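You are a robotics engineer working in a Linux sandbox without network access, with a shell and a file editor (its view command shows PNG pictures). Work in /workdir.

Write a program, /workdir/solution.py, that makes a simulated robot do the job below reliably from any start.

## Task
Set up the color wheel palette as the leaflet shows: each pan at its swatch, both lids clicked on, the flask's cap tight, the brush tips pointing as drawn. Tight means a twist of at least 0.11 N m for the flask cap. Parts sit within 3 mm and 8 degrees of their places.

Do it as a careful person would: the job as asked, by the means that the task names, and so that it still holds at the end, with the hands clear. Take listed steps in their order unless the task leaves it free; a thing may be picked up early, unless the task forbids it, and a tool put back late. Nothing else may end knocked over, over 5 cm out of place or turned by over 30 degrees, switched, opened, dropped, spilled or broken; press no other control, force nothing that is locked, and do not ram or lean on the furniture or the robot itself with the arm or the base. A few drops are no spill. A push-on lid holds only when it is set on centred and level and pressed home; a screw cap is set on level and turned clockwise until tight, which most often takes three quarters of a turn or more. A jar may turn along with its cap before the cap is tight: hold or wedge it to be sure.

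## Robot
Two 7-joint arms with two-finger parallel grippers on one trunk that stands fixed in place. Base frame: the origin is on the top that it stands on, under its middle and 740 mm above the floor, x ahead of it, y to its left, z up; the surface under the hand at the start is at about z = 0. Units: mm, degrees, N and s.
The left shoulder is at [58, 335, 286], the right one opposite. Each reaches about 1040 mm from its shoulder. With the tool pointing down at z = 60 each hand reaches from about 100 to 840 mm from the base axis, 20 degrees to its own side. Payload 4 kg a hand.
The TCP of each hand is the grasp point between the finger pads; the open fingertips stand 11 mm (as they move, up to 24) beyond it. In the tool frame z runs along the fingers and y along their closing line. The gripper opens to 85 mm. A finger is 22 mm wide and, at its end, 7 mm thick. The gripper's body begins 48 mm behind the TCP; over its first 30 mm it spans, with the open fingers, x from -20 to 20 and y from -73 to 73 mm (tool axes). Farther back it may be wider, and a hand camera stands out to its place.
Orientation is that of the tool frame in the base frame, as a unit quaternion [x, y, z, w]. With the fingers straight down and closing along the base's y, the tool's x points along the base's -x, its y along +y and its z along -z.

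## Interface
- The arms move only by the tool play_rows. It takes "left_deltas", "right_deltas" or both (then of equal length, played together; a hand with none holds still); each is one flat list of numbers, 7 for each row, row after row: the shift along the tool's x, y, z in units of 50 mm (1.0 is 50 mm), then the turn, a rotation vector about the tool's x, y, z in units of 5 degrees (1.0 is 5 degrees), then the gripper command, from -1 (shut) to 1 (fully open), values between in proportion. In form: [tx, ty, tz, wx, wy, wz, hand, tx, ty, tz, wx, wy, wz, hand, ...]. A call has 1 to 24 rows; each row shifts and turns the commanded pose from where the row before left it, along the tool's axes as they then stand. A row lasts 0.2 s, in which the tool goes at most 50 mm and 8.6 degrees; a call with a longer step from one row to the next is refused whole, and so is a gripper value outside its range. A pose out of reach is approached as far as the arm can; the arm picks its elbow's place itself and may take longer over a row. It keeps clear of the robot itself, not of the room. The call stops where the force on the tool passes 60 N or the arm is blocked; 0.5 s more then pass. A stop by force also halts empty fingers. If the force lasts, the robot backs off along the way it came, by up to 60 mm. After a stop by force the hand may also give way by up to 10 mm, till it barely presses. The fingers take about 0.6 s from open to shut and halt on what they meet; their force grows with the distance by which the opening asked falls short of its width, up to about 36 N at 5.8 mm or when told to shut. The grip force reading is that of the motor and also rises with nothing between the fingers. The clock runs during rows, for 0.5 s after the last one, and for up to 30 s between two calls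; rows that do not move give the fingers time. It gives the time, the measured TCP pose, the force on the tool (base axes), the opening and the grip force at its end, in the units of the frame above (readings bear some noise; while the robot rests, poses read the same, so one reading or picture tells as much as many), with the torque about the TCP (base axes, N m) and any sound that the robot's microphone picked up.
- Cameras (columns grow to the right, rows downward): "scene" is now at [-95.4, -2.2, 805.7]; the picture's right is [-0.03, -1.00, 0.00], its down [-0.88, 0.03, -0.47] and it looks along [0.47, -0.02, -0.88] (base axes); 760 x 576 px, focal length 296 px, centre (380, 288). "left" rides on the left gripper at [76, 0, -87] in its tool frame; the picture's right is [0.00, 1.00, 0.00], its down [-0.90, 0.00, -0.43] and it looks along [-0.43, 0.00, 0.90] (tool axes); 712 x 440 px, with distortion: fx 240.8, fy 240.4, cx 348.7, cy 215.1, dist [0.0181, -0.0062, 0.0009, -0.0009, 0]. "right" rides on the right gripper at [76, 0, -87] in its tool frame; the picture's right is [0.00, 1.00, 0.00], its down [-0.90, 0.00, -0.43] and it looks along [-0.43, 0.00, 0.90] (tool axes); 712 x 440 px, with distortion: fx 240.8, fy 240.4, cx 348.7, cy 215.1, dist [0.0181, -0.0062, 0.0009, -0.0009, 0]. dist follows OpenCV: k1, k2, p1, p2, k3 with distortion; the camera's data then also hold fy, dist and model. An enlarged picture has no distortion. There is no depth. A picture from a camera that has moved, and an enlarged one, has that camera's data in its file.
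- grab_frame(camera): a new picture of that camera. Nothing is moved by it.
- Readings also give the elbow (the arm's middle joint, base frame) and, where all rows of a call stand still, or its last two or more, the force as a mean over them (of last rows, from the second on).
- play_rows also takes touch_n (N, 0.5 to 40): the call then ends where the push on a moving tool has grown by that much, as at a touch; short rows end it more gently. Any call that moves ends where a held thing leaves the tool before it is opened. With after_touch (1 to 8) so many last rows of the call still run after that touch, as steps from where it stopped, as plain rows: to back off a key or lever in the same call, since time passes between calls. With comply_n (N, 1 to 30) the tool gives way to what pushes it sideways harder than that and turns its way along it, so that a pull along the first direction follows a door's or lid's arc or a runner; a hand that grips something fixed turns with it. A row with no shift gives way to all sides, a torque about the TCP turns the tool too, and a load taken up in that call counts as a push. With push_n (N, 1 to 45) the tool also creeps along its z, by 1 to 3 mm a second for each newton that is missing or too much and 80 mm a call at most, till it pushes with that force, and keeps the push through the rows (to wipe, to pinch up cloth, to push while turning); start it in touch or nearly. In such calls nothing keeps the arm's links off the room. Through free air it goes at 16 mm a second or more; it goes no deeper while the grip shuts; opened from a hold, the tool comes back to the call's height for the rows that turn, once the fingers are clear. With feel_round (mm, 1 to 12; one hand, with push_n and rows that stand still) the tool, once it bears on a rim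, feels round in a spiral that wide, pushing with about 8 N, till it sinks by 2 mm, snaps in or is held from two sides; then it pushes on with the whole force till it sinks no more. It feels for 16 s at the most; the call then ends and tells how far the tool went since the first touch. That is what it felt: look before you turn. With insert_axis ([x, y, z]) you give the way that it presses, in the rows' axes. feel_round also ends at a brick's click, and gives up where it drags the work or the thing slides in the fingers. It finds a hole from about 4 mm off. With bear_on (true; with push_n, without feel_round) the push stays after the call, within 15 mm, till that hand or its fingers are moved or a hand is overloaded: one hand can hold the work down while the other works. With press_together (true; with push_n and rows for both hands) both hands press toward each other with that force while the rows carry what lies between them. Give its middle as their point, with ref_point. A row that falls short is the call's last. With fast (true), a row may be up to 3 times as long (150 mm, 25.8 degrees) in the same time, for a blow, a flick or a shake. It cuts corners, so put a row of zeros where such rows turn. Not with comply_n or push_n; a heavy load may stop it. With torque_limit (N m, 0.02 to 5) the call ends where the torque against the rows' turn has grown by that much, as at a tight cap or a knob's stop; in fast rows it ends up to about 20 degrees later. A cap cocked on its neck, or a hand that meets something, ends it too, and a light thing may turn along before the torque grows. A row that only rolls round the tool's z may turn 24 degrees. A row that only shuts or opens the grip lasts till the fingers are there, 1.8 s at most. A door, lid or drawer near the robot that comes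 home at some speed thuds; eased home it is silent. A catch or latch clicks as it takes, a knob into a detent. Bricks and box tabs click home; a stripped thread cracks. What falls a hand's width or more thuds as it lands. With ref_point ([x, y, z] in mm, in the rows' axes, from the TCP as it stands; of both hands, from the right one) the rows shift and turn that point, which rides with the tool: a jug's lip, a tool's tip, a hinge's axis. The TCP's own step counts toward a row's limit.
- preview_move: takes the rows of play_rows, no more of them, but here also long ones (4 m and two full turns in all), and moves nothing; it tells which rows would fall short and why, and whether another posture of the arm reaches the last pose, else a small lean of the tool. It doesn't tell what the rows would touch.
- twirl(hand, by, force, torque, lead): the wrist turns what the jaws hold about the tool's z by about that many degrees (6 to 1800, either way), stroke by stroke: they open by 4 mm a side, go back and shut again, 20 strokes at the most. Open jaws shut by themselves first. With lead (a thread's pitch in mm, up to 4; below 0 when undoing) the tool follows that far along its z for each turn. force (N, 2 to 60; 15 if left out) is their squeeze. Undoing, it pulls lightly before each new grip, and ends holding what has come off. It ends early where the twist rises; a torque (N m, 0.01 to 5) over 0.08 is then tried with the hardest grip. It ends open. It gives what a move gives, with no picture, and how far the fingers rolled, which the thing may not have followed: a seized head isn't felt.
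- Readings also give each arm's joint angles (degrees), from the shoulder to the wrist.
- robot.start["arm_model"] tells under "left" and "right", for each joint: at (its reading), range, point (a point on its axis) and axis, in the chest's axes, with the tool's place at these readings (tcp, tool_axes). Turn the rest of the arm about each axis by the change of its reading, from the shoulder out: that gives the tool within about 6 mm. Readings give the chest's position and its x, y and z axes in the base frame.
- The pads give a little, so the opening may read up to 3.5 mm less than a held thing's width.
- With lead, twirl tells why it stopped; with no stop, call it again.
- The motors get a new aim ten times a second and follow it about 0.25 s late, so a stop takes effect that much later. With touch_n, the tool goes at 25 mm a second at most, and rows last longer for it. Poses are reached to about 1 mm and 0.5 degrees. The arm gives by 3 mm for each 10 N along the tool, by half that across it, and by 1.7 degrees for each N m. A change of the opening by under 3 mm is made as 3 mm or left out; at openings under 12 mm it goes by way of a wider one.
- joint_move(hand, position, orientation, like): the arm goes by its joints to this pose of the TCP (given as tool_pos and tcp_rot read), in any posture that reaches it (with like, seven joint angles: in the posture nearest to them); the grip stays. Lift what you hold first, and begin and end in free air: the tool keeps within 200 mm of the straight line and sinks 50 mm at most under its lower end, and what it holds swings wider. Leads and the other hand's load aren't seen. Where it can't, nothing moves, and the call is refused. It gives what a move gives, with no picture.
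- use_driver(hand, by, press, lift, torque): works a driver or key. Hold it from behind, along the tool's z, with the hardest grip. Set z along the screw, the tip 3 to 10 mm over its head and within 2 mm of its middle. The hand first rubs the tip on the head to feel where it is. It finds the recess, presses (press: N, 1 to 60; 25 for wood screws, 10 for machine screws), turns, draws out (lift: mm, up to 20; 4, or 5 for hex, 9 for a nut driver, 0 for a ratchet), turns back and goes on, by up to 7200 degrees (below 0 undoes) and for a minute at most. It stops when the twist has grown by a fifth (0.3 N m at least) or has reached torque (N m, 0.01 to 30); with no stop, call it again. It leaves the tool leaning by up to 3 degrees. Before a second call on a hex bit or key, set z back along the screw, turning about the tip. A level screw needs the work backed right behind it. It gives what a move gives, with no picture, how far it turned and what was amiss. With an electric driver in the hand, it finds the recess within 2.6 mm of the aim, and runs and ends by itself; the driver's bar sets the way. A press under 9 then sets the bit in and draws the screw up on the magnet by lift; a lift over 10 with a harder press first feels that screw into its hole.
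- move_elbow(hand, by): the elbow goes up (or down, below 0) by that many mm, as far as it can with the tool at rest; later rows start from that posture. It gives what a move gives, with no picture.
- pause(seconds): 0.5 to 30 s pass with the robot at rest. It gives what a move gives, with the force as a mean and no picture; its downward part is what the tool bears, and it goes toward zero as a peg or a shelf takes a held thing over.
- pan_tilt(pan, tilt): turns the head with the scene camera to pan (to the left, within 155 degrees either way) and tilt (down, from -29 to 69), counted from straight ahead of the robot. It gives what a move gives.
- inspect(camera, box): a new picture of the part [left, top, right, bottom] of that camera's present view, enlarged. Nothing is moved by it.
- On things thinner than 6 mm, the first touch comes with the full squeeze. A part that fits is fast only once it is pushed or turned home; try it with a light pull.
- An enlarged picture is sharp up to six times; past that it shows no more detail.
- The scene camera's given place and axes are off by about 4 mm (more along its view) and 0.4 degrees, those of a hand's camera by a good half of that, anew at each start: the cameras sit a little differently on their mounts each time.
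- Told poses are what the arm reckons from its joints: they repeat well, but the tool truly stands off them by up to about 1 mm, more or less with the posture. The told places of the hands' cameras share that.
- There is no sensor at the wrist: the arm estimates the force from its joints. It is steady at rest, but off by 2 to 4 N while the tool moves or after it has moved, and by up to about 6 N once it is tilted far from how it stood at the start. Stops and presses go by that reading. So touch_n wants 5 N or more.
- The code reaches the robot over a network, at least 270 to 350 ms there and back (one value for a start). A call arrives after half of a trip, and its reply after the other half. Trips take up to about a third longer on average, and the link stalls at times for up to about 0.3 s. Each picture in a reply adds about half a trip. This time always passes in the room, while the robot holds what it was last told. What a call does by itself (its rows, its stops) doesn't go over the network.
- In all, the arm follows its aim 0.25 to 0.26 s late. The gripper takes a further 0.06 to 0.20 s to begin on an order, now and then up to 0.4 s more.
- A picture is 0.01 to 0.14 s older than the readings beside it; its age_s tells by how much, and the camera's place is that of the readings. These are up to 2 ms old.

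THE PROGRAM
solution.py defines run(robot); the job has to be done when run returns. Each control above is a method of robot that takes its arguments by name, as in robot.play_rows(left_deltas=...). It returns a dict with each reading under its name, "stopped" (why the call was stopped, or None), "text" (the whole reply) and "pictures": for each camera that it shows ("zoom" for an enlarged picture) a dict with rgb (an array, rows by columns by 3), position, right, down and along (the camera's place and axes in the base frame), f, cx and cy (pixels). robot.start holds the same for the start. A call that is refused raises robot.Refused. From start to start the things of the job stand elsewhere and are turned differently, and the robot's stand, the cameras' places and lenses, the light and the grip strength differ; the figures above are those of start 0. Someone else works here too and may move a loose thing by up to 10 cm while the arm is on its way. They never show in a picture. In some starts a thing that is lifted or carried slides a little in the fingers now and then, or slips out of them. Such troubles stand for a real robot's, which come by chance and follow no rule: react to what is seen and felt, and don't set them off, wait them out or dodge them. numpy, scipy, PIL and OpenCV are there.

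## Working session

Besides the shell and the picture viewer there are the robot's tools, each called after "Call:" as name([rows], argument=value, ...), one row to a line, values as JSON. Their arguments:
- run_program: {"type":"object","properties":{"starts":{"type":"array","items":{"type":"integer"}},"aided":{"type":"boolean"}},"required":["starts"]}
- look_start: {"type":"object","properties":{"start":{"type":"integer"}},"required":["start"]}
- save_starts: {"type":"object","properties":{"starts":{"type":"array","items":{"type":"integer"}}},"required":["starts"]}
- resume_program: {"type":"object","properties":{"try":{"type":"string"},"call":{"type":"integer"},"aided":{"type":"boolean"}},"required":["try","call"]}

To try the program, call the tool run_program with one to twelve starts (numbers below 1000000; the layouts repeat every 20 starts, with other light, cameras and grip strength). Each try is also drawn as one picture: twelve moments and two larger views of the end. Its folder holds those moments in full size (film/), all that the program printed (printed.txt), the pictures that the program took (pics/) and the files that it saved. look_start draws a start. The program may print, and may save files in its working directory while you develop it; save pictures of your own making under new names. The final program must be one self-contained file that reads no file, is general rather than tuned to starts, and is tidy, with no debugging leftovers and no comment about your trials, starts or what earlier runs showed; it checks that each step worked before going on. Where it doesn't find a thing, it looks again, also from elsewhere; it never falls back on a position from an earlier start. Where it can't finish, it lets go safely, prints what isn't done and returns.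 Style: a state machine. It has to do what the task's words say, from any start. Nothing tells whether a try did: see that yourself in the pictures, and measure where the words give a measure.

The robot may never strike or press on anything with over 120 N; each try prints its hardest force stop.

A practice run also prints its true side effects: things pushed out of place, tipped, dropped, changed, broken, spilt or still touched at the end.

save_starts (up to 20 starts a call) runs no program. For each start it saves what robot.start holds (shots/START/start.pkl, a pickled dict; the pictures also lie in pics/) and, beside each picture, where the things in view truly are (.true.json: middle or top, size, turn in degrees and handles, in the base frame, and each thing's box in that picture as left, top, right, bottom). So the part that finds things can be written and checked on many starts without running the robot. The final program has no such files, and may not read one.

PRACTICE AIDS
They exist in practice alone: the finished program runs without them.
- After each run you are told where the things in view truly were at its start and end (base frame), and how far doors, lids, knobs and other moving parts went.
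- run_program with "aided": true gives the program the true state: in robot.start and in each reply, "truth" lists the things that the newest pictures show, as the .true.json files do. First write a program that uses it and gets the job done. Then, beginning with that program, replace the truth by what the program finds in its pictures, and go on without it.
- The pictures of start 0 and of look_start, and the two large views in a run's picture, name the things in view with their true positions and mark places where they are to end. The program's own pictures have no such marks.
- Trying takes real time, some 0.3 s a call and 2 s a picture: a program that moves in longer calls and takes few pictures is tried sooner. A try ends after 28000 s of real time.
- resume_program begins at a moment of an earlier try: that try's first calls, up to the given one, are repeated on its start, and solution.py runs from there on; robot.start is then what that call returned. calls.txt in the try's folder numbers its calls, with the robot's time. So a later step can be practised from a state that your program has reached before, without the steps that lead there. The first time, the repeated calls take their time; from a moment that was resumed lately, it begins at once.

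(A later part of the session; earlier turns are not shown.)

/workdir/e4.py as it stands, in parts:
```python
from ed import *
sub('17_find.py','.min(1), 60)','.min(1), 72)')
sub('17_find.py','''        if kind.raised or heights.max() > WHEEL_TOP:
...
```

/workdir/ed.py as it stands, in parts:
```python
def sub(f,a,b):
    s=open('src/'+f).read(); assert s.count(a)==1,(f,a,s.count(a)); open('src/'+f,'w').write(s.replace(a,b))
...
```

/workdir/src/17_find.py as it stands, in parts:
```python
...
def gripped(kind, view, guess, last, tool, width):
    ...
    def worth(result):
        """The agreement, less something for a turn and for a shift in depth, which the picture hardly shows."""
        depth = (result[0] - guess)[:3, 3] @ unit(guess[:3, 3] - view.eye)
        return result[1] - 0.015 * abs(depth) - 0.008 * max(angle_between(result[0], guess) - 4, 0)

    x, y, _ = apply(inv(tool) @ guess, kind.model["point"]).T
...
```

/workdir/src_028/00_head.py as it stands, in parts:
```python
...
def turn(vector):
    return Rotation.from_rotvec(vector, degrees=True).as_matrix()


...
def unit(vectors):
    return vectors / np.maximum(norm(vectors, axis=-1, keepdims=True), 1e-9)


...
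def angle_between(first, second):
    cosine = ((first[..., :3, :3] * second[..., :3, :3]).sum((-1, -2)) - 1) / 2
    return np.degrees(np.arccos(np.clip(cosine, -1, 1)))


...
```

```bash
cd /workdir && cat src/30_robot.py src/40_plan.py
```

```text
# ------------------------------------------------------------------ the robot

class Setback(Exception):
    """A move or a check did not work out."""


def tip_reach(opening):
    """How far the fingertips stand beyond the TCP."""
    return float(np.interp(opening, [20, 32, 44, 60, 85], [24, 23.2, 21.8, 18.5, 10.7]))


def gripper(opening):
    """The solids of the palm and the fingers, in the tool's frame."""
    tip, half, palm = tip_reach(opening), opening / 2, 64 + opening / 9
    return [block((-20, 20), (-palm, palm), (-78, -48)),
            *(block((-x, x), (side * (half + inner), side * (half + outer)), (tip - top, tip - bottom))
              for x, inner, outer, bottom, top in ((11, 0, 7, 0, 38), (11, 3, 14, 7, 38), (14, 0, 34, 36, 72))
              for side in (-1, 1))]


WRIST = np.vstack([solid.skin(18) for solid in (
    post(0, 0, 40, (-140, -78)), block((60, 96), (-16, 16), (-115, -80)),
    block((-57, -28), (-25, 25), (-130, -86)), block((-46, 72), (-46, 46), (-165, -140)),
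    post(0, 0, 48, (-300, -165)))])
TRUNK = [post(0, 0, 60, (0, 80)), block((0, 80), (-32, 32), (0, 80)), post(0, 0, 35, (0, 800)),
         post(60, 333, 48, (0, 340)), post(60, -333, 48, (0, 340))]
SWIVELS = (-55, -30, -80)
TRAVEL_HEIGHT = 140.0    # of the fingertips; a move by the joints may sink 50 under it
WIDE_OPEN = 85.0


@functools.lru_cache(32)
def hand_points(opening):
    """Points on the hand, and the room that each is given."""
    skin = np.vstack([solid.skin(6) for solid in gripper(opening)])
    return np.vstack([skin, WRIST]), np.repeat([0, 7], [len(skin), len(WRIST)])


def clearance(tools, opening, solids):
    """The hand's least distance from the solids."""
    points, room = hand_points(round(opening))
    points = apply(np.reshape(tools, (-1, 4, 4)), points)
    return min((solid.distance(points) - room).min() for solid in solids)


class Camera:
    """Takes enlarged pictures, alone or joined to one view."""

    def __init__(self, robot, name):
        self.robot, self.name, self.mount = robot, name, np.eye(4)
        self.whole = View([robot.start["pictures"][name]])

    def look(self, frame, points, tiles):
        """A view of the points, for which the camera stands at frame."""
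        self.whole.frame = frame
        size, tiles = self.whole.size, np.array(tiles)
        pixels = np.clip(self.whole.project(points), 0, size)
        stride = 0.96 * (tiles - 1) + 1
        tile = size * min(max(1 / 6, *(np.ptp(pixels, axis=0) / stride / size)), *(1 / stride))
        corner = np.clip((pixels.min(0) + pixels.max(0) - tile * stride) / 2, 0, size - tile * stride)
        pictures = []
        for index in itertools.product(*map(range, tiles)):
            low = np.floor(np.maximum(corner + 0.96 * tile * index, 0))
            box = [*low, *np.minimum(low + np.round(tile), size)]
            pictures.append(self.robot.inspect(camera=self.name, box=list(map(int, box)))["pictures"]["zoom"])
        return View(pictures, self.mount)


def around(place, radius):
    return place + radius * spokes(range(0, 360, 30))


GROUND = grid(range(20, 561, 30), range(-630, 631, 30), [15])


class Arm:
    """An arm with its hand and camera. It keeps the commanded pose, on which rows build."""

    def __init__(self, robot, side):
        self.robot, self.side, self.sign = robot, side, 1 if side == "left" else -1
        self.reply, self.bias = robot.start, np.eye(4)
        chest = pose(robot.start["chest position"], np.transpose(robot.start["chest axes"]))
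        self.chain = Chain(robot.start["arm_model"][side], chest)
        self.camera = Camera(robot, side)
        self.lens = inv(self.tool) @ self.camera.whole.told
        self.aim, self.opening, self.holds, self.heard = self.tool, WIDE_OPEN, None, ""
        self.home = pose([350, self.sign * 500, 280], tool_down(self.sign * 30))

    def read(self, name):
        return self.reply[f"{self.side}_{name}"]

    @property
    def tool(self):
        return pose(self.read("tool_pos"), Rotation.from_quat(self.read("tcp_rot")).as_matrix()) @ self.bias

    @property
    def tip(self):
        return apply(self.tool, UP * tip_reach(self.read("width")))

    def look(self, points, tiles=(1, 1)):
        """A view of the points. The camera's place is told more steadily than the tool's, and corrects that."""
        view = self.camera.look(self.tool @ self.lens, points, tiles)
        self.bias = self.bias @ inv(self.tool) @ view.told @ inv(self.lens)
        return view.behind([solid.at(self.tool) for solid in gripper(self.read("width") + 2)])

    def gazes(self, place, height, yaws):
        """Poses of the tool, at the height, in which its camera is aimed at the place."""
        tools = pose(rotation=np.array([tool_down(yaw, lean) for yaw in yaws for lean in (0, 20)]))
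        eyes, ways = (tools @ self.lens)[:, :3, 3], (tools @ self.lens)[:, :3, 2]
        return shifted(tools, place - eyes - ways * (place[2] - height - eyes[:, 2:]) / ways[:, 2:])

    def vantages(self):
        """Postures from which the hand looks over its side of the table, and how well each shows each GROUND point."""
        places = grid(range(150, 451, 75), self.sign * np.arange(-50, 551, 100), [220])
        axes = [tool_down(yaw, lean) for yaw in range(0, 360, 45) for lean in (0, 25)]
        tools = pose(places[:, None], np.array(axes)).reshape(-1, 4, 4)
        postures, missed = self.chain.reach(tools, np.full(len(tools), SWIVELS[0]))
        good = [n for n in np.flatnonzero((missed < 1) & (self.chain.slack(postures) > 10))
                if clearance(tools[n], WIDE_OPEN, TRUNK) > 25]
        self.camera.whole.frame, eyes = self.lens, (tools[good] @ self.lens)[:, None, :3, 3]
        seen = self.camera.whole.sees(apply(inv(tools[good]), GROUND), gripper(WIDE_OPEN))
        for solid in TRUNK:
            seen &= ~solid.hides(eyes, GROUND)
        return postures[good], seen * np.interp(unit(eyes - GROUND)[..., 2], (0.6, 0.85), (0, 1))

    def play(self, frames, **options):
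        """Moves through the poses; tells whether a touch ended it."""
        for first in range(0, len(frames), 24):
            chunk = frames[first:first + 24]
            steps = inv([self.aim, *chunk[:-1]]) @ chunk
            rows = np.column_stack([steps[:, :3, 3] / 50, turn_of(steps[:, :3, :3]) / 5,
                                    np.full(len(chunk), 2 * self.opening / WIDE_OPEN - 1)])
            self.reply = self.robot.play_rows(**{f"{self.side}_deltas": rows.ravel().tolist()}, **options)
            self.heard += str(self.reply.get("heard") or "")
            stopped, short = self.reply["stopped"], "out of reach" in self.reply["text"]
            self.aim = self.tool if stopped or short else chunk[-1]
            if self.holds and self.read("width") < self.holds - 5:
                self.holds = None
                raise Setback("it slipped out of the fingers")
            if stopped and "as much as was asked" in stopped:
                return True
            if stopped or short:
                raise Setback(stopped or "a pose is out of reach")
        return False

    def line(self, *goals, step=25.0, spin=0.0, **options):
        """Moves straight from goal to goal, turning by about spin on the way to the last."""
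        frames = [self.aim]
        for goal in goals:
            twist = spin if goal is goals[-1] else 0.0
            angle = np.hypot(twist, angle_between(frames[-1], goal))
            count = int(max(norm(goal[:3, 3] - frames[-1][:3, 3]) / step, angle / 7)) + 1
            frames.extend(between(frames[-1], goal, np.arange(1, count + 1) / count, twist))
        return self.play(np.array(frames[1:]), **options)

    def lift(self, by, **options):
        return self.line(shifted(self.aim, UP * by), **options)

    def true_to(self, goal):
        """The pose to command for the goal, given how the tool now stands off its command beyond its play in z."""
        off = (self.aim - self.tool)[:3, 3]
        return shifted(goal, off - UP * np.clip(off[2], -1, 1))

    def grip(self, opening):
        self.opening, self.holds = float(np.clip(opening, 0, WIDE_OPEN)), None
        self.play(self.aim[None])

    def take(self, width):
        """Shuts the fingers on a thing of that width."""
        self.grip(0)
        if abs(self.read("width") - width) > 3.5:
            raise Setback("the fingers did not close on it")
        self.holds, self.heard = self.read("width"), ""

    def twirl(self, **options):
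        """Turns what the fingers hold, stroke by stroke; tells by how much."""
        self.holds = None
        self.reply = self.robot.twirl(hand=self.side, **options)
        self.aim, self.opening = self.tool, self.read("width")
        return abs(self.reply["fingers rolled"])

    def rise(self):
        """Brings the empty hand up to where it can travel, and opens it."""
        if self.tip[2] < TRAVEL_HEIGHT - 15:
            self.lift(TRAVEL_HEIGHT - self.tip[2], step=35)
        if self.opening < WIDE_OPEN:
            self.grip(WIDE_OPEN)

    def postures_at(self, goals):
        postures, missed = self.chain.reach(np.repeat(goals, len(SWIVELS), 0), np.tile(SWIVELS, len(goals)))
        return postures[missed < 1]

    def travel(self, postures, solids):
        """Goes by the joints to the handiest of the postures that it can reach on a clear way."""
        self.rise()
        slack = self.chain.slack(postures)
        for height in (0, 300) if (slack > 1).any() else ():
            if height:
                self.lift(max(height - self.aim[2, 3], 40), step=35)
            now = np.array(self.read("joint angles"))
            cost = np.abs(postures - now).max(1) + 8 * np.maximum(25 - slack, 0)
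            for posture in postures[[index for index in np.argsort(cost) if slack[index] > 1][:6]]:
                way = self.chain.forward(np.linspace(now, posture, 14))[0]
                if clearance(way[1:], WIDE_OPEN, solids) > 5 and self.swing(way[-1], posture):
                    return
        raise Setback("there is no clear way for the arm")

    def swing(self, goal, posture):
        try:
            self.reply = self.robot.joint_move(hand=self.side, position=goal[:3, 3].tolist(), like=posture.tolist(),
                                               orientation=Rotation.from_matrix(goal[:3, :3]).as_quat().tolist())
        except self.robot.Refused:
            return False
        self.aim = self.tool
        if self.reply["stopped"]:
            raise Setback(self.reply["stopped"])
        return True

    def park(self, solids):
        if norm(self.tool[:3, 3] - self.home[:3, 3]) > 20:
            self.travel(self.postures_at(self.home[None]), solids)


# ------------------------------------------------------------------ planning a move

@dataclass
class Plan:
    arm: Arm
    grasp: np.ndarray      # the tool in the part's frame
    width: float           # of the part, between the pads
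    opening: float         # of the fingers on their way to it
    posture: np.ndarray    # of the arm where it looks at the part
    seat: np.ndarray       # where the part goes
    twist: np.ndarray      # the part in that seat's frame
    spin: float            # the turn about the vertical on the way there
    height: float          # of the part's foot on that way


LEANS = (0, 10, 20, 30, 40, 50, -10, -20, -30)
ROCKED = pose(rotation=turn([[0, -4, 0], [0, 4, 0]]))    # the tool when it makes up for a part's pitch in it
ASIDES = {PAN: (0, -4, 4, -8, 8), BRUSH: (0, -7, 7, -14, 14)}


def backed(tools, height):
    """The tool drawn back along its own axis by the given height."""
    return shifted(tools, tools[..., :3, 2] / tools[..., 2:3, 2] * np.asarray(height)[..., None])


def lookouts(tools):
    return backed(tools, TRAVEL_HEIGHT + 24 - tools[..., 2, 3])


def detour(places):
    """The shift ahead that first takes a part lifted at such a place out from beside a shoulder."""
    return np.multiply.outer(np.maximum(240 - places[..., 0], 0) * (abs(places[..., 1]) > 280), [1, 0, 0])


def grasps(thing, wheel, leans=LEANS):
    """The ways to take a part by its sides: the tool on it, its width, a cost, and how it is turned over."""
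    kind, size, found = thing.kind, thing.kind.body.size, []
    for yaw, lean, aside in itertools.product(range(0, 360, 180 if kind is BRUSH else 90 if kind.period else 20),
                                              leans, ASIDES.get(kind, [0])):
        width, axes = size[0 if yaw % 180 == 90 else 1], tool_down(yaw, lean)
        corners = grid((-11, 11), np.outer((-1, 1), (width / 2, width / 2 + 11)).ravel(), [0]) @ axes.T
        dip = -corners[:, 2].min()
        highest = 4 if kind is BRUSH else size[2] - 2 + 0.3 * dip
        tip = yawed(yaw) @ [aside, 0, min(kind.hold + max(dip - 1, 0), highest)]
        corners = apply(thing.frame, corners + tip)
        extra = max((ground_under(corners, wheel, 2) + 1.3 - corners[:, 2]).max(), 0) / thing.frame[2, 2]
        if tip[2] + extra <= highest:
            cost = (abs(lean) * (3 if kind in (CAP, BRUSH) else 0.8 if lean > 0 else 1.2) + 12 * (width > size[1])
                    + 5 * (extra + abs(aside)))
            found.append((pose(tip + UP * extra - axes[:, 2] * tip_reach(width), axes), width, cost, np.eye(4)))
    return found


def tumbles(thing, wheel, face):
    """The grasps in which the tool, by leaning over, gives a tipped part a quarter turn, its face not downward."""
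    (length, across, height), found = thing.kind.body.size, []
    for lean, angle in ((55, -90), (-35, 90)):
        for hold, width, cost, _ in grasps(thing, wheel, [lean]):
            quarter = turn(angle * hold[:3, 1])
            if width == length and (quarter @ thing.frame[:3, :3].T @ face)[2] > -0.5:
                found.append((hold, width, cost, pose(UP * across / 2 - quarter @ UP * height / 2, quarter)))
    return found


def presses(thing):
    """The ways to set the shut fingertips on a part's top, in the form of its grasps."""
    top = apply(thing.frame, UP * thing.kind.body.size[2])
    return [(inv(thing.frame) @ pose(top, tool_down(yaw, lean)) @ pose(-UP * tip_reach(0)), 0, abs(lean), np.eye(4))
            for yaw in range(0, 360, 30) for lean in (0, 20, -20)]


def room_for(thing, frames, solids):
    """The part's least distance from the solids at each of the frames."""
    points = apply(frames, thing.kind.body.skin(8))
    return np.min([solid.distance(points).min(-1) for solid in solids], axis=0)


def free_spots(thing, wheel, solids, setbacks):
    """Roomy and handy seats on the mat, others after each setback, with the twists in which the part has room."""
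    places = apply(wheel, grid(range(-100, 61, 20), range(-340, 281, 20), [MAT_TOP - WHEEL_TOP]))
    merits = (np.min([np.minimum(solid.distance(places), 55) for solid in solids], axis=0)
              - 0.04 * norm(places - thing.middle, axis=1) - 0.1 * abs(places[:, 0] - 300) - detour(places)[:, 0])
    merits += np.random.default_rng(setbacks).uniform(0, min(3 * setbacks, 35), len(places))
    twists = pose(rotation=yawed(np.arange(0, 360, 30)))
    for _ in range(4):
        place = places[np.argmax(merits)]
        merits[norm(places - place, axis=1) < 50] = -np.inf
        yield pose(place), twists[room_for(thing, pose(place) @ twists, solids) > 10]


def drag_ends(thing, wheel, solids):
    """Where a part could be drawn to without going over an edge, the roomiest first."""
    ends, ways = (np.array([shifted(thing.frame, shift) for shift in around(0, length)]) for length in (25, 8))
    grounds = ground_under(np.vstack([ends[:, :3, 3], thing.middle]), wheel, 0.1)
    rooms = room_for(thing, ends, solids) + 3 * room_for(thing, ways, solids) - np.abs(grounds[:-1] - grounds[-1])
    return ends[np.argsort(-rooms)[:3]]


def plan_move(arms, thing, ways, seat, twists, height, solids, shunned):
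    """The easiest way to bring the thing to the seat, in one of the twists, with its foot at the height; or None."""
    if not len(ways) or not len(twists):
        return None
    holds, widths, hold_costs, overs = map(np.array, zip(*ways))
    options = []
    for arm in arms:
        if arm.sign * thing.frame[1, 3] < -220:
            continue
        chain = arm.chain
        hold, swivel = np.indices((len(holds), len(SWIVELS))).reshape(2, -1)
        picks = thing.frame @ holds[hold]
        postures, missed = chain.reach(picks, np.take(SWIVELS, swivel))
        looking, missed_there = chain.follow(postures, lookouts(picks), 5)
        slack = np.minimum(chain.slack(postures), chain.slack(looking))
        good = np.flatnonzero((np.maximum(missed, missed_there) < 1) & (slack > 4))
        if not len(good):
            continue
        pick, twist, long_way = grid(good, range(len(twists)), range(2)).astype(int).T
        turned = twists[twist] @ overs[hold[pick]]
        places = seat @ turned @ holds[hold[pick]]
        spins = wrapped(yaw_of(places @ inv(picks[pick])))
        spins -= 360 * np.sign(spins) * long_way
        useful = np.abs(spins) < (270 if len(twists) <= 4 else 130)
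        pick, turned, places, spins = (each[useful] for each in (pick, turned, places, spins))
        starts = shifted(picks[pick], UP * (height - thing.frame[2, 3]) + detour(thing.middle))
        ends = shifted(places, UP * (height - seat[2, 3]))
        moving, slack = postures[pick], slack[pick]
        for goals in (*(shifted(starts, -share * detour(thing.middle)) for share in (1, 0.66, 0.33)),
                      *(between(starts, ends, share, spins) for share in np.linspace(0, 1, 13)), places):
            moving, missed = chain.follow(moving, goals, 3)
            slack = np.minimum(slack, np.where(missed < 3, chain.slack(moving), -1))
        costs = (hold_costs[hold[pick]] + 1.2 * np.maximum(20 - slack, 0) + 0.04 * np.abs(spins)
                 + 0.02 * np.abs(looking[pick] - arm.read("joint angles")).max(1) + 2 * (swivel[pick] > 0)
                 + 20 * (arm.sign * (thing.frame[1, 3] - seat[1, 3]) < 0))
        for other, tool in shunned:
            alike = (15 * (other is arm) * (angle_between(picks, tool) < 25)
                     + 10 * (np.abs(picks[:, :3, 1] @ tool[:3, 1]) > 0.85))
            costs += (alike * (norm((picks - tool)[:, :3, 3], axis=1) < 30))[pick]
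        options += [(costs[n], Plan(arm, holds[hold[pick[n]]], widths[hold[pick[n]]], 0, looking[pick[n]],
                                    seat, turned[n], spins[n], height), starts[n], ends[n])
                    for n in np.flatnonzero(slack > 4)]
    return roomiest(sorted(options, key=lambda option: option[0]), thing, solids)


def roomiest(options, thing, solids):
    """Of the options in the order of their cost, the best when the room for the hand counts too."""
    known = {}

    def room(tool, opening):
        key = (np.round(tool, 2) + 0).tobytes(), opening
        if key not in known:
            known[key] = clearance(tool, opening, solids)
        return known[key]

    best, least = None, np.inf
    for cost, plan, start, end in options:
        if cost >= least:
            break
        pick, place = thing.frame @ plan.grasp, plan.seat @ plan.twist @ plan.grasp
        plan.opening = plan.width + (14 if room(pick, plan.width + 14) > 3 else 8)
        rooms = np.array([room(pick, plan.opening), room(place, plan.width + 7), room(lookouts(pick), WIDE_OPEN) - 5])
        cost += 6 * np.maximum(4 - rooms, 0).sum()
        if cost < least and rooms.min() > 0.3:
            cost += 20 * (room(place @ ROCKED, plan.width) < 0)
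            way = [*(shifted(start, -share * detour(thing.middle)) for share in (1, 0.5)),
                   *between(start, end, np.linspace(0, 1, 7), plan.spin)]
            if cost < least and clearance(way, plan.width, solids) > 0.3:
                best, least = plan, cost
    return best
```

```bash
cd /workdir && sed -n 1,290p src/50_job.py
```

```text
# ------------------------------------------------------------------ the job

class State(Enum):
    SURVEY = auto()
    CALIBRATE = auto()
    CHOOSE = auto()
    SEARCH = auto()
    APPROACH = auto()
    DRAG = auto()
    GRASP = auto()
    CARRY = auto()
    LAY = auto()
    SEAT = auto()
    RELEASE = auto()
    PRESS = auto()
    SCREW = auto()
    UNSCREW = auto()
    VERIFY = auto()
    RECOVER = auto()
    INSPECT = auto()
    END = auto()


MOST_SETBACKS = 28    # for one step, and for the work between the steps
PATIENCE = 18    # setbacks after which a step waits for the others of its kind, which may be in its way
MOST_INSPECTIONS = 3
MOST_TIME = 9000.0    # seconds
TOUCH = 7.0
DRAG_PUSH, LID_PUSH = 8.0, 38.0
CAP_TORQUE, CAP_PITCH = 0.17, 2.4
LEAST_TURN = 270.0    # of a cap that is not cocked


class Job:
    """The state machine. Each state is a method that returns the next state or raises a Setback."""

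    def __init__(self, robot):
        self.robot, self.head = robot, Camera(robot, "scene")
        self.arms = [Arm(robot, side) for side in ("left", "right")]
        self.arm, self.uncalibrated = self.arms[0], self.arms[::-1]
        self.steps, self.things, self.wheel = leaflet(), [], None
        self.step = self.thing = self.plan = None
        self.errand = State.SEAT    # what the plan is for: to seat the part, to lay it aside, or to drag it
        self.face = np.zeros(3)    # the way in which the part's top points, if that is known of a tipped one
        self.taken = self.held = None    # the part in the tool's frame, as it was taken and as it was last seen
        self.spot = None    # where the part was last known to be
        self.shunned, self.looked_from, self.setbacks, self.inspections = [], [], 0, 0

    def run(self):
        state = State.SURVEY
        while state is not State.END:
            try:
                state = getattr(self, state.name.lower())()
            except (Setback, self.robot.Refused) as trouble:
                self.count(state, trouble)
                hopeful = self.setbacks < MOST_SETBACKS and self.arm.reply["clock"] < MOST_TIME
                state = State.RECOVER if hopeful else State.END
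        self.finish()

    def count(self, state, trouble):
        """Books a setback on the step, or on the whole job when there is no step to go on with."""
        print(f"{self.step.name if self.step else 'palette'}, {state.name.lower()}: {trouble}")
        account = self.step if self.step and self.step.setbacks < MOST_SETBACKS else self
        account.setbacks += MOST_SETBACKS // 2 if state in (State.SURVEY, State.SEARCH) else 1

    # ---- what is known of the table

    def seat_of(self, step):
        return self.wheel @ (step.under.placed @ step.seat if step.under else step.seat)

    def placed(self, *but):
        return [step.kind.body.at(self.wheel @ step.placed) for step in self.steps
                if step.placed is not None and step not in but]

    def solids(self, but=None):
        if self.wheel is None:
            return TRUNK
        return [*(thing.solid for thing in self.things if thing is not but), *self.placed(),
                *(solid.at(self.wheel) for solid in FIXTURES), *TRUNK]

    def height_over(self, thing, seat):
        """The height at which the thing's foot passes all that is on the way to its seat."""
        bend = thing.middle + detour(thing.middle)
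        way = np.vstack([np.linspace(bend, end, 30) for end in (thing.middle, seat[:3, 3])])
        tops = [WHEEL_TOP + 14.5, thing.frame[2, 3], seat[2, 3] + thing.kind.sunk]
        for solid in (*self.placed(), *(other.solid for other in self.things if other is not thing)):
            way[:, 2] = solid.frame[2, 3]
            if solid.distance(way).min() < (110 if thing.kind is BRUSH else 55):
                tops.append(solid.skin(50)[:, 2].max())
        return max(tops) + 12

    def screened(self, view, *but):
        """The view with the rims of the wells and the placed parts in its way."""
        return view.behind([WELLS.at(self.wheel), *self.placed(*but)])

    def is_placed(self, thing, view):
        """Whether the view's thing is a part that sits in its seat, be it misjudged in its depth."""
        steps = [step for step in self.steps if step.placed is not None]
        return any(solid.distance(thing.middle) < (8 if thing.kind is step.kind else 2)
                   or thing.tint == step.tint and thing.lines_up(solid, view)
                   for step, solid in zip(steps, self.placed()))

    def take_stock(self, view):
        """Brings the list of loose parts up to date with the view."""
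        view = self.screened(view, *(step.under for step in self.steps if step.placed is None))
        kinds = KINDS + (self.step.kind.tipped if self.looked_from and self.step else ())
        found = [thing for thing in find_things(view, self.wheel, kinds) if not self.is_placed(thing, view)]
        for old in self.things:
            new = next((thing for thing in found if thing.overlaps(old)), None)
            if new is None and not old.shows_in(view.behind([*self.placed(), *TRUNK])):
                found.append(old)
            elif new is None:
                new = rested(settle(old.kind, view, old.frame, 8), view, self.wheel)
                if new.merit > 0.52 and not any(new.doubles(thing, view) for thing in found):
                    found.append(new)
            if new and new.kind is old.kind and norm(new.middle - old.middle) < 4 + 12 * new.grain:
                new.pool(old)
                if old.grain < 0.7 * new.grain:
                    new.frame, new.grain = old.frame, old.grain
        self.things = found

    def parts_for(self, step):
        """The loose parts that suit the step when all of their kind are dealt out by colour; else the tipped ones."""
        wanted = [other for other in self.steps if other.kind is step.kind and other.placed is None]
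        things = [thing for thing in self.things if thing.kind is step.kind]
        costs = np.reshape([min(thing.unlike[other.tint], 0.7) - 0.2 * thing.merit
                            for other in wanted for thing in things], (len(wanted), len(things)))
        return ([things[column] for row, column in zip(*linear_sum_assignment(costs))
                 if wanted[row].tint == step.tint and things[column].unlike[step.tint] < 0.6]
                or [thing for thing in self.things if thing.kind in step.kind.tipped])

    def part_for(self, step):
        """Of the parts that suit the step, the nearest to the spot or else to its seat."""
        place = self.seat_of(step)[:3, 3] if self.spot is None else self.spot
        return min(self.parts_for(step), key=lambda thing: norm(thing.middle - place), default=None)

    # ---- looking

    def park(self, but=None):
        """Takes the hands out of the way, the working one first."""
        for arm in sorted(self.arms, key=lambda arm: arm is not self.arm):
            if arm is not but:
                self.arm = arm
                arm.park(self.solids())

    def go(self, arm, postures):
        """Makes the arm the working one and brings it to one of the postures."""
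        self.park(but=arm)
        self.arm = arm
        arm.travel(postures, self.solids())

    def errands(self, thing, solids):
        """What may be done with the part, best first: each an errand with its plan, or with None if it cannot be."""
        def plan(part, ways, seat, twists, height):
            return plan_move(self.arms, part, ways, seat, twists, height, [*solids, MAT.at(self.wheel)], self.shunned)

        def turn_over(frame, seat, twists):
            part, face = replace(thing, frame=frame), (frame @ inv(thing.frame))[:3, :3] @ self.face
            return plan(part, tumbles(part, self.wheel, face), seat, twists, self.height_over(part, seat) + 15)

        kind, ways = thing.kind, grasps(thing, self.wheel)
        if kind in KINDS:
            seat, twists = self.seat_of(self.step), pose(rotation=yawed(np.arange(0, 360, kind.period or 30)))
            yield State.SEAT, plan(thing, ways, seat, twists, self.height_over(thing, seat))
        spots = list(free_spots(thing, self.wheel, solids, self.step.setbacks))
        for seat, twists in () if kind in KINDS else spots:
            yield State.LAY, turn_over(thing.frame, seat, twists)
        for seat, twists in spots:
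            handy = np.array([twist for twist in twists if kind in KINDS or turn_over(seat @ twist, seat, twists)])
            yield State.LAY, plan(thing, ways, seat, handy, self.height_over(thing, seat))
        for end in () if kind is FLASK else drag_ends(thing, self.wheel, solids):
            yield State.DRAG, plan(thing, presses(thing), end, pose()[None], end[2, 3])

    def head_for_part(self):
        """Plans the part's move, and brings the hand to where that begins."""
        thing = self.thing
        self.spot = thing.middle
        if len(thing.kind.face):
            self.face = thing.frame[:3, :3] @ thing.kind.face
        errand, plan = next((each for each in self.errands(thing, self.solids(thing)) if each[1]), (None, None))
        if plan is None:
            raise Setback("no hand can get at it")
        self.errand, self.plan = errand, plan
        if (plan.arm is not self.arm or np.abs(plan.posture - plan.arm.read("joint angles")).max() > 12
                or norm((lookouts(thing.frame @ plan.grasp) - plan.arm.tool)[:3, 3]) > 30):
            self.go(plan.arm, plan.posture[None])

    def gaze(self, arm, place, radius, height, yaws, tiles=(1, 1)):
        self.go(arm, arm.postures_at(arm.gazes(place, height, yaws)))
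        return arm.look(around(place, radius), tiles)

    def overview(self):
        with contextlib.suppress(Setback):
            self.park()
        self.robot.pan_tilt(pan=0, tilt=62)
        frame = View([self.robot.grab_frame(camera="scene")["pictures"]["scene"]]).told
        return self.head.look(frame, grid((0, 560), (-600, 600), [0]), (3, 2))

    def sweep(self, weights, count):
        """Hands' views, each from a fresh vantage that shows most of the ground that still weighs."""
        for _ in range(count):
            gains = {(arm, index): gain * (1.3 if arm is self.arm else 1) for arm in self.arms
                     for index, gain in enumerate(arm.vantages[1] @ weights) if (arm, index) not in self.looked_from}
            self.looked_from.append(max(gains, key=gains.get))
            arm, index = self.looked_from[-1]
            posture, shown = (each[index] for each in arm.vantages)
            try:
                self.go(arm, posture[None])
            except Setback as trouble:
                print(f"a view is left out: {trouble}")
                continue
            yield arm.look(GROUND[shown * weights >= 0.2 * max(shown * weights)], (2, 2))
            weights = weights * (1 - 0.8 * shown)

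    def views(self, spot=None):
        """Views of the table, each from elsewhere, beginning around the spot."""
        distances = norm(GROUND - ([300, 0, 0] if spot is None else spot), axis=1)
        if spot is not None:
            yield from self.sweep(np.exp(-(distances / 100) ** 2), 3)
        yield self.overview()
        yield from self.sweep(np.exp(-distances / 500), 14)

    def sight_wheel(self, view, blinds=()):
        """Measures the wheel in a hand's view."""
        guess = pose([*self.wheel[:2, 3], WHEEL_TOP], yawed(yaw_of(self.wheel)))
        view, spread = view.behind([*self.placed(), *blinds]), (2, 2, 1.5, 0.3, 0.3, 1)
        wheel, agreement = fit(WHEEL, view, guess, spread)
        if agreement < 0.85:
            other, better = max((fit(WHEEL, view, shifted(guess, shift), spread) for shift in around(0, 2.5)),
                                key=lambda result: result[1])
            if better > agreement + 0.05:
                wheel, agreement = other, better
        if agreement < 0.4:
            self.uncalibrated = [self.arm]
            raise Setback("the palette is not where it was")
        self.wheel = wheel

    def sight_held(self):
        """Measures the part in the fingers and the wheel under it, in one picture."""
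        arm, kind = self.arm, self.step.kind
        top = around(apply(arm.tool @ self.held, UP * kind.patch[0]), max(kind.body.size[:2]) / 2 + 14)
        view = arm.look(np.vstack([top, around(self.seat_of(self.step)[:3, 3], 100 if kind is BRUSH else 45)]))
        frame, agreement = gripped(kind, view, arm.tool @ self.taken, arm.tool @ self.held, arm.tool, self.plan.width)
        if agreement < 0.55:
            raise Setback("it does not show in the fingers")
        self.held = inv(arm.tool) @ frame
        self.sight_wheel(view, [kind.body.at(frame)])

    def sits(self, step, view, leeway=1.0):
        """The step's part as the view has it, and whether it sits in its seat."""
        seat = shifted(self.seat_of(step), -UP * step.kind.drawn_on)
        thing = settle(step.kind, self.screened(view, step, step.under), seat, 2, 0.15 * leeway - 0.1)
        off = inv(seat) @ thing.frame
        turned = abs(wrapped(yaw_of(off), step.kind.period)) if step.kind.period else 0
        worst = max(norm(off[:2, 3]) / 2, abs(off[2, 3]) / 1.8, tilt_of(off) / 5, turned / 5)
        return thing, thing.agreement > 0.35 and thing.unlike[step.tint] < 0.7 and worst < leeway

    # ---- poses of the tool

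    def over_seat(self, height):
        """The tool's pose with the held part at the height over its seat."""
        return shifted(self.seat_of(self.step), UP * height) @ self.plan.twist @ inv(self.held)

    def height_of_held(self):
        return (self.arm.tool @ self.held - self.seat_of(self.step))[2, 3]

    def height_on_rim(self):
        """The held part's height over its seat when the fingertips stand on a rim as high as the seat is deep."""
        tips = grid((-11, 11), [0], [tip_reach(self.plan.width)])
        return self.step.kind.sunk - apply(inv(self.held), tips)[:, 2].min()

    def upright(self, height, opening):
        """The tool pointing straight down, with its fingertips at the height over the seat."""
        yaw = yaw_of(self.arm.aim @ pose(rotation=tool_down(0).T))
        return pose(self.seat_of(self.step)[:3, 3] + UP * (height + tip_reach(opening)), tool_down(yaw))

    # ---- the states

    def survey(self):
        for view in self.views():
            self.wheel = find_wheel(view)
            if self.wheel is not None:
                self.take_stock(view)
                return State.CALIBRATE
        raise Setback("it was not found")

    def calibrate(self):
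        """Finds how a hand's camera truly sits, from three views of the wheel."""
```

```bash
cd /workdir && sed -n 290,560p src/50_job.py; cat g10.py
```

```text
        """Finds how a hand's camera truly sits, from three views of the wheel."""
        arm, views, wheels = self.uncalibrated[0], [], []
        for yaws in ((70, 50, 30), (0, -15, 15), (-70, -50, -30)):
            views.append(self.gaze(arm, self.wheel[:3, 3], 120, 165 + 5 * self.setbacks, arm.sign * np.array(yaws)))
            wheels.append(find_wheel(views[-1]))
            if wheels[-1] is None:
                raise Setback("a hand's camera does not find it")
        mount, self.wheel, miss = lens_mount(views, wheels)
        if miss > 1.2 + 0.1 * self.setbacks:
            raise Setback("a hand's views of it disagree")
        arm.camera.mount = mount
        self.uncalibrated.remove(arm)
        return State.CALIBRATE if self.uncalibrated else State.CHOOSE

    def choose(self):
        """Takes up the first step that is still open."""
        step = min((step for step in self.steps if step.placed is None and step.setbacks < MOST_SETBACKS
                    and (step.under is None or step.under.placed is not None)),
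                   key=lambda step: (KINDS.index(step.kind), step.setbacks >= PATIENCE), default=None)
        if step is not self.step:
            self.step, self.spot, self.face, self.shunned, self.looked_from = step, None, np.zeros(3), [], []
        if step is None:
            return State.INSPECT
        self.thing = self.part_for(step)
        return State.SEARCH if self.thing is None else State.APPROACH

    def search(self):
        """Looks for the part; a tipped one counts from the second view on."""
        for count, view in enumerate(self.views(self.spot)):
            self.take_stock(view)
            if any(count or thing.kind in KINDS for thing in self.parts_for(self.step)):
                return State.CHOOSE
        raise Setback("it was not found")

    def approach(self):
        """Goes over the part, looks at it from there, and plans anew."""
        self.head_for_part()
        self.take_stock(self.arm.look(around(self.spot, 115 if self.step.kind is BRUSH else 90)))
        self.plan, self.thing = None, self.part_for(self.step)
        if self.thing is None:
            return State.SEARCH
        if norm(self.thing.middle - self.spot) > 130:
            raise Setback("it is not where it was seen")
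        self.head_for_part()
        return State.DRAG if self.errand is State.DRAG else State.GRASP

    def drag(self):
        """Draws a part that the fingers cannot get at into the open, with their tips on it."""
        arm, plan, thing = self.arm, self.plan, self.thing
        press = thing.frame @ plan.grasp
        arm.opening = 0
        arm.line(lookouts(press), backed(press, 8), step=30)
        if not arm.line(arm.true_to(backed(press, -thing.kind.body.size[2])), step=2, touch_n=TOUCH):
            raise Setback("the fingers did not meet it")
        arm.line(shifted(arm.aim, (plan.seat - thing.frame)[:3, 3]), step=3, push_n=DRAG_PUSH)
        self.things.remove(thing)
        return self.leave_aside("it is drawn into the open")

    def grasp(self):
        """Looks at the part from close by, feels for the ground beside it, and takes it."""
        arm, plan, thing, kind = self.arm, self.plan, self.thing, self.thing.kind
        pick, over = thing.frame @ plan.grasp, kind.body.size[2] - kind.hold + 14
        arm.opening = plan.opening
        arm.line(lookouts(pick), backed(pick, over), step=30)
        view = self.screened(arm.look(around(thing.middle, 70 if kind is BRUSH else 32)), self.step.under)
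        near = rested(settle(kind, view, thing.frame, 3), view, self.wheel)
        if near.agreement < 0.5 or near.oddness > 0.7:
            self.things.remove(thing)
            raise Setback("it is not where it was seen")
        frame = aligned(near, thing.frame)
        stayed = norm(near.middle - thing.middle) < 8 and angle_between(frame, thing.frame) < 10
        thing.pool(near)
        thing.frame, thing.grain = frame, near.grain
        if not stayed or thing not in self.parts_for(self.step):
            raise Setback("it has another colour" if stayed else "it lies otherwise than it seemed")
        self.things.remove(thing)
        pick, growth = frame @ plan.grasp, tip_reach(plan.width) - tip_reach(plan.opening)
        arm.line(arm.true_to(backed(pick, over - 10)))
        arm.line(arm.true_to(backed(pick, -growth - 3)), step=4, touch_n=TOUCH)
        higher = max(arm.tool[2, 3] + growth + 0.8 - pick[2, 3], 0)
        if higher > 4.5:
            raise Setback("the fingers met something")
        arm.line(arm.true_to(backed(pick, higher)))
        arm.take(plan.width)
        self.taken = self.held = centred(inv(arm.tool) @ frame, inv(plan.grasp))
        return State.CARRY

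    def carry(self):
        arm, plan = self.arm, self.plan
        over = shifted(plan.seat, UP * (plan.height - plan.seat[2, 3])) @ plan.twist @ inv(self.held)
        arm.lift(plan.height - self.thing.frame[2, 3], step=12)
        arm.line(shifted(arm.aim, detour(self.thing.middle)), over, spin=plan.spin)
        return self.errand

    def lay(self):
        """Sets the part down on a free spot, where it can be taken in a better way."""
        self.face = (self.plan.seat @ self.plan.twist @ inv(self.thing.frame))[:3, :3] @ self.face
        self.set_down()
        return self.leave_aside("it is laid aside" if self.thing.kind in KINDS else "it is turned over or laid aside")

    def leave_aside(self, report):
        """Takes the hand off a part that is to be found and taken anew."""
        self.spot, self.held, self.plan = self.plan.seat[:3, 3], None, None
        self.count(self.errand, report)
        self.arm.rise()
        return State.SEARCH

    def seat(self):
        """Lines the part up over its seat and lowers it in by feel."""
        arm, kind, misses = self.arm, self.step.kind, 0
        for _ in range(10):
            self.sight_held()
            goal, lowest = self.over_seat(kind.sunk + 3), max(self.height_on_rim(), 1) if kind is PAN else 1
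            if lowest > kind.sunk + 1.2 or clearance(self.over_seat(lowest), self.plan.width, self.solids()) < 0:
                raise Setback("it has slid too far in the fingers")
            off = ((arm.tool - goal) @ self.held)[:3, 3]
            if norm(off[:2]) > 1.0 or abs(off[2]) > 2 or angle_between(arm.tool, goal) > 2:
                arm.line(arm.true_to(shifted(goal, UP * 4)))
                arm.line(arm.true_to(goal), step=2)
                continue
            highest = max(kind.sunk - (2.3 if misses < 2 else 1.1), lowest + 0.8)
            arm.line(*(arm.true_to(self.over_seat(height)) for height in (kind.sunk + 1, -6)), step=1.5, touch_n=TOUCH)
            if self.height_of_held() > highest:
                arm.lift(-6, step=1.2, touch_n=TOUCH + 2)
            if -3.5 < self.height_of_held() <= highest:
                return State.SCREW if kind is CAP else State.RELEASE
            misses += 1
            arm.lift(kind.sunk + 3 - (arm.aim @ self.held - self.seat_of(self.step))[2, 3])
            if misses == 4:
                break
        raise Setback("it does not go into its seat")

    def release(self):
        self.spot, self.held = self.seat_of(self.step)[:3, 3], None
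        self.arm.grip(self.plan.width + 7)
        return State.PRESS if self.step.kind is LID else State.VERIFY

    def press(self):
        """Presses the lid home with the shut fingers."""
        arm, top = self.arm, LID.body.size[2]
        arm.lift(top + 12)
        arm.grip(0)
        arm.line(self.upright(top + 5, 0))
        arm.line(arm.true_to(self.upright(top - 28, 0)), step=1.5, touch_n=LID_PUSH)
        arm.line(self.upright(top + 3, 0), step=8)
        arm.grip(LID.body.size[0] + 14)
        return State.VERIFY

    def screw(self):
        """Turns the cap till it is tight."""
        arm, width, turned = self.arm, CAP.body.size[0], 0
        self.spot, self.held = self.seat_of(self.step)[:3, 3], None
        upright = self.upright(CAP.hold, width)
        if angle_between(arm.tool, upright) > 1.5:
            arm.grip(width + 10)
            arm.line(arm.true_to(upright), step=3)
        start = arm.tool[2, 3]
        for _ in range(3):
            turned += arm.twirl(by=720, torque=CAP_TORQUE, lead=CAP_PITCH)
            if arm.reply["stopped"] or arm.tool[2, 3] > start - CAP_PITCH / 3:
                break
        if "torque asked for" in str(arm.reply["stopped"]) and turned > LEAST_TURN:
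            arm.grip(width + 14)
            return State.VERIFY
        self.count(State.SCREW, "it does not get tight on its thread")
        return State.UNSCREW if self.step.setbacks < MOST_SETBACKS else State.RECOVER

    def unscrew(self):
        """Takes a cocked cap off again."""
        arm = self.arm
        arm.twirl(by=-1440, lead=-CAP_PITCH)
        arm.take(CAP.body.size[0])
        self.taken = self.held = inv(self.upright(CAP.hold, arm.holds)) @ self.seat_of(self.step) @ self.plan.twist
        arm.line(self.over_seat(CAP.sunk + 10), step=4)
        return State.SEAT

    def verify(self):
        """Lifts the hand off the part and sees whether it sits in its seat."""
        arm, step, seat = self.arm, self.step, self.seat_of(self.step)
        for height in (14, 80):
            arm.lift(seat[2, 3] + step.kind.body.size[2] + height - arm.tip[2])
            view = arm.look(around(self.spot, 100 if step.kind is BRUSH else 50))
            self.sight_wheel(view, [step.kind.body.at(seat)])
            thing, sits = self.sits(step, view, 2 if step.under else 1)
            if sits:
                break
        if not sits or step.kind is LID and "snap" not in arm.heard:
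            if thing.merit > 0.5:
                self.things.append(thing)
            raise Setback("it did not click" if sits else "it does not sit in its seat")
        seat = inv(self.wheel) @ self.seat_of(step)
        step.placed = shifted(seat, (inv(self.wheel) @ thing.frame - seat)[:3, 3] * (1, 1, 0))
        self.plan = None
        return State.CHOOSE

    def recover(self):
        """Sets down what the hand holds, draws it up, and looks anew."""
        arm = self.arm
        if self.plan is not None:
            self.shunned.append((self.plan.arm, self.thing.frame @ self.plan.grasp))
        if arm.holds:
            self.put_back()
        elif self.held is not None:
            self.spot, self.face = arm.tip * (1, 1, 0) + UP * WHEEL_TOP, np.zeros(3)
        self.held = self.plan = None
        if arm.opening == 0:
            arm.grip(arm.read("width") + 7)
        arm.rise()
        if self.uncalibrated:
            return State.SURVEY
        return State.SEARCH if self.step and self.step.setbacks < MOST_SETBACKS else State.CHOOSE

    def put_back(self):
        """Sets the held part down where it was taken; if that has failed once, where it is."""
        arm, plan = self.arm, self.plan
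        self.plan, self.spot = None, arm.tip * (1, 1, 0) + UP * WHEEL_TOP
        if plan is not None:
            self.spot, back = self.thing.middle, self.thing.frame @ plan.grasp
            high = shifted(back, UP * (plan.height - self.thing.frame[2, 3]))
            arm.lift(max(high[2, 3] - arm.aim[2, 3], 0), step=12)
            arm.line(shifted(high, detour(self.thing.middle)), spin=-plan.spin / 2)
            arm.line(high)
        self.set_down()

    def set_down(self):
        arm = self.arm
        arm.lift(-max(arm.tip[2], 0), step=3, touch_n=TOUCH)
        arm.grip(arm.holds + 7)

    def inspect(self):
        """Looks the palette over; what is not seen in its seat from any of three sides is taken up again."""
        covered = [step.under for step in self.steps if step.placed is not None]
        doubted = [step for step in self.steps if step.placed is not None and step not in covered]
        for yaws in ((0, -20, 20), (60, 80, 40), (-60, -80, -40)):
            if doubted:
                view = self.gaze(self.arm, apply(self.wheel, [0, -30, 0]), 165, 190, yaws, (2, 2))
                self.sight_wheel(view)
                doubted = [step for step in doubted if not self.sits(step, view, 2)[1]]
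        for step in doubted:
            print(f"{step.name}, inspect: it is no longer in its seat")
            step.placed = None
        for step in self.steps:
            step.setbacks = 0
        self.inspections += 1
        done = all(step.placed is not None for step in self.steps)
        return State.END if done or self.inspections >= MOST_INSPECTIONS else State.CHOOSE

    def finish(self):
        """Lets go safely, clears the hands away, and tells what is not done."""
        for arm in sorted(self.arms, key=lambda arm: arm is not self.arm):
            try:
                if arm.holds:
                    self.put_back()
                arm.park(self.solids())
            except (Setback, self.robot.Refused) as trouble:
                print(f"{arm.side} hand, clearing away: {trouble}")
        undone = [step.name for step in self.steps if step.placed is None]
        print(f"Not done: {', '.join(undone)}." if undone else "The palette is set up.")


def run(robot):
    Job(robot).run()
from rp import *
from multiprocessing import Pool
def job(r):
    v=vw(r); k=KN[r['kind']]
    f,a=gripped(k,v,r['guess'],r['last'],r['tool'],r['width'])
    t=r['tool']; d=lambda F:np.append((inv(t)@F-inv(t)@r['guess'])[:3,3],turn_of((inv(t)@F@inv(r['guess'])@t)[:3,:3])[1])
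    return tag(r),d(r['out'][0]),r['out'][1],d(f),a
if __name__=='__main__':
    R=[r for p in ('021','026','028') for r in allrecs(p,'held')]
    R=[r for r in R if angle_between(r['out'][0],r['guess'])>3.5 or norm((r['out'][0]-r['guess'])[:3,3])>2.5]
    print(len(R))
    with Pool(2) as p:
        for t,d0,a0,d1,a1 in p.map(job,R):
            print(t.ljust(20),d0.round(1),'%.2f'%a0,'->', 'same' if np.abs(d0-d1).max()<0.3 else '%s %.2f'%(d1.round(1),a1))
```

```bash
cd /workdir && cat > e_.py <<'EOF'
from ed import *
sub('17_find.py','''        """The agreement, less something for a turn and for a shift in depth, which the picture hardly shows."""
        depth = (result[0] - guess)[:3, 3] @ unit(guess[:3, 3] - view.eye)
        return result[1] - 0.015 * abs(depth) - 0.008 * max(angle_between(result[0], guess) - 4, 0)
''','''        """The agreement, less something for what the picture hardly shows: a shift in depth, a round part's turn."""
        depth = (result[0] - guess)[:3, 3] @ unit(guess[:3, 3] - view.eye)
        turned = 0 if kind.period else angle_between(result[0], guess)
        return result[1] - 0.015 * abs(depth) - 0.008 * max(turned - 4, 0)
''')
EOF
python e_.py && awk 'length>120' src/*.py; ./mk.sh dev.py && timeout 550 python g10.py; diff -r src src_028 | head -120
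```

```text
43
114#469 green bru    [-1.2 -0.7  4.1 -1.7] 0.96 -> same
114#472 green bru    [-1.2 -0.7  4.2 -1.9] 1.00 -> same
116#278 left cup     [ 1.  -0.7  0.5  3.6] 0.88 -> same
116#373 flask        [ 0.5 -0.6  5.1  0.9] 0.92 -> same
116#376 flask        [ 0.5 -0.6  5.1  0.9] 0.93 -> same
119#246 umber pan    [-0.7  0.5 -1.8 -6.5] 1.00 -> same
119#249 umber pan    [-1.   0.5 -1.8 -7.5] 0.92 -> same
121#409 flask's c    [  0.    0.4  -3.2 -22.2] 0.98 -> [-0.2  0.5 -0.2 -0.7] 0.83
122#320 left cup'    [-0.2 -0.2 -5.2 -0.6] 1.00 -> same
122#323 left cup'    [-1.8 -0.3 -5.8 -5.6] 0.86 -> same
122#326 left cup'    [-0.6 -0.2 -7.6 -1.1] 0.94 -> same
122#329 left cup'    [-0.4 -0.2 -7.9 -0.8] 0.95 -> same
123#34 scarlet p     [-1.8 -0.6 -2.4 -0.9] 0.92 -> same
123#37 scarlet p     [-1.4 -0.6 -2.8 -0.5] 0.95 -> same
125#453 flask's c    [ -0.4   0.3  -3.2 -22.4] 0.95 -> [-0.5  0.4 -0.2 -0.7] 0.83
126#79 ochre pan     [ -2.   -0.9  -2.8 -17.8] 0.93 -> same
126#93 ochre pan     [-0.7 -1.  -0.3 -5.8] 0.99 -> same
126#96 ochre pan     [-1.  -1.  -0.1 -6.4] 0.99 -> same
129#416 green bru    [-1.2 -1.1  1.9 -1.9] 0.92 -> same
129#419 green bru    [-1.2 -1.2  2.  -2. ] 0.99 -> same
143#237 umber pan    [-0.5  0.9 -2.3 -7.8] 1.00 -> same
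144#305 right cup    [ -2.8   0.2  -2.7 -10.1] 0.81 -> [0.1 0.3 0.  0.8] 0.73
144#308 right cup    [-2.1  0.3 -2.4 -8.5] 0.81 -> same
145#427 flask's c    [-0.7 -1.1 -0.7 -6.1] 0.92 -> [-0.7 -1.  -0.4 -4.6] 0.86
145#430 flask's c    [-0.7 -1.1 -0.7 -6. ] 0.88 -> same
146#45 scarlet p     [-0.8 -0.2 -3.2 -1.1] 0.97 -> same
146#48 scarlet p     [-0.6 -0.2 -3.4 -1. ] 0.86 -> same
146#51 scarlet p     [-0.6 -0.2 -3.4 -1. ] 0.87 -> same
146#55 scarlet p     [-0.6 -0.2 -3.5 -1. ] 0.93 -> same
146#58 scarlet p     [-0.5 -0.2 -3.5 -0.9] 0.88 -> same
146#62 scarlet p     [-0.5 -0.2 -3.6 -0.9] 0.94 -> same
146#100 ochre pan    [ -1.9  -0.2  -3.2 -18. ] 0.89 -> same
146#123 ochre pan    [ 1.8 -0.2 -2.   5. ] 1.00 -> same
146#597 green bru    [-1.7 -0.1 -2.3 -7.5] 1.00 -> same
147#232 gray pan     [-0.5  0.9 -3.  -0.7] 0.82 -> same
147#235 gray pan     [-0.3  1.  -3.2 -0.3] 0.82 -> same
147#449 flask's c    [-0.2 -0.1 -3.9  0.1] 0.91 -> same
149#482 umber pan    [-2.   0.  -1.3 -8.8] 0.92 -> same
149#485 umber pan    [-2.   0.1 -1.1 -8.2] 0.95 -> same
150#448 flask's c    [ -1.1  -0.2  -3.1 -22.5] 0.96 -> [-1.7 -0.1  0.  -4.6] 0.87
151#416 flask's c    [ -0.3  -0.9  -3.5 -23.6] 0.96 -> [-0.6 -0.9 -0.1 -0.8] 0.80
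151#462 green bru    [-1.4 -0.8  1.9 -1.7] 0.95 -> same
151#465 green bru    [-1.5 -0.9  2.1 -1.8] 1.00 -> same
diff -r src/15_kit.py src_028/15_kit.py
8d7
< MAT = block((-133, 167), (-373, 307), (-WHEEL_TOP, MAT_TOP - WHEEL_TOP))
11c10
< TERRACES = [MAT, BOARD, WELLS]
---
> TERRACES = [block((-133, 167), (-373, 307), (-WHEEL_TOP, MAT_TOP - WHEEL_TOP)), BOARD, WELLS]
diff -r src/17_find.py src_028/17_find.py
211c211
<         heights = ground_under(apply(frame, 0.92 * foot), wheel, 0.1)
---
>         heights = ground_under(apply(frame, foot), wheel, 0.1)
218,219c218
<             plumb = -0.75 * kind.body.size[2] * frame[2, :2] / frame[2, 2]    # where its weight bears on its foot
<             *slopes, z = linprog([*plumb, 1], -(foot + UP), -heights, bounds=(None, None)).x
---
>             *slopes, z = linprog(UP, -(foot + UP), -heights, bounds=(None, None)).x
245,248c244,245
<         """The agreement, less something for what the picture hardly shows: a shift in depth, a round part's turn."""
<         depth = (result[0] - guess)[:3, 3] @ unit(guess[:3, 3] - view.eye)
<         turned = 0 if kind.period else angle_between(result[0], guess)
<         return result[1] - 0.015 * abs(depth) - 0.008 * max(turned - 4, 0)
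---
>         """The agreement, less something for a shift in depth, which the picture hardly shows."""
>         return result[1] - 0.015 * abs((result[0] - guess)[:3, 3] @ unit(guess[:3, 3] - view.eye))
diff -r src/40_plan.py src_028/40_plan.py
19d18
< ROCKED = pose(rotation=turn([[0, -4, 0], [0, 4, 0]]))    # the tool when it makes up for a part's pitch in it
80,81c79,80
< def free_spots(thing, wheel, solids, setbacks):
<     """Roomy and handy seats on the mat, others after each setback, with the twists in which the part has room."""
---
> def free_spots(thing, wheel, solids):
>     """Seats on the mat, the roomiest and handiest first, each with the twists in which the part has room there."""
85d83
<     merits += np.random.default_rng(setbacks).uniform(0, min(3 * setbacks, 35), len(places))
165d162
<             cost += 20 * (room(place @ ROCKED, plan.width) < 0)
168c165
<             if cost < least and clearance(way, plan.width, solids) > 0.3:
---
>             if clearance(way, plan.width, solids) > 0.3:
diff -r src/50_job.py src_028/50_job.py
26,27c26
< MOST_SETBACKS = 28    # for one step, and for the work between the steps
< PATIENCE = 18    # setbacks after which a step waits for the others of its kind, which may be in its way
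---
> MOST_SETBACKS = 12    # for one step, and for the work between the steps
29d27
< MOST_TIME = 9000.0    # seconds
58,59c56
<                 hopeful = self.setbacks < MOST_SETBACKS and self.arm.reply["clock"] < MOST_TIME
<                 state = State.RECOVER if hopeful else State.END
---
>                 state = State.RECOVER if self.setbacks < MOST_SETBACKS else State.END
157c154
<             return plan_move(self.arms, part, ways, seat, twists, height, [*solids, MAT.at(self.wheel)], self.shunned)
---
>             return plan_move(self.arms, part, ways, seat, twists, height, solids, self.shunned)
167c164
<         spots = list(free_spots(thing, self.wheel, solids, self.step.setbacks))
---
>         spots = list(free_spots(thing, self.wheel, solids))
306,308c303,304
<         step = min((step for step in self.steps if step.placed is None and step.setbacks < MOST_SETBACKS
<                     and (step.under is None or step.under.placed is not None)),
<                    key=lambda step: (KINDS.index(step.kind), step.setbacks >= PATIENCE), default=None)
---
>         step = next((step for step in self.steps if step.placed is None and step.setbacks < MOST_SETBACKS
>                      and (step.under is None or step.under.placed is not None)), None)
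```

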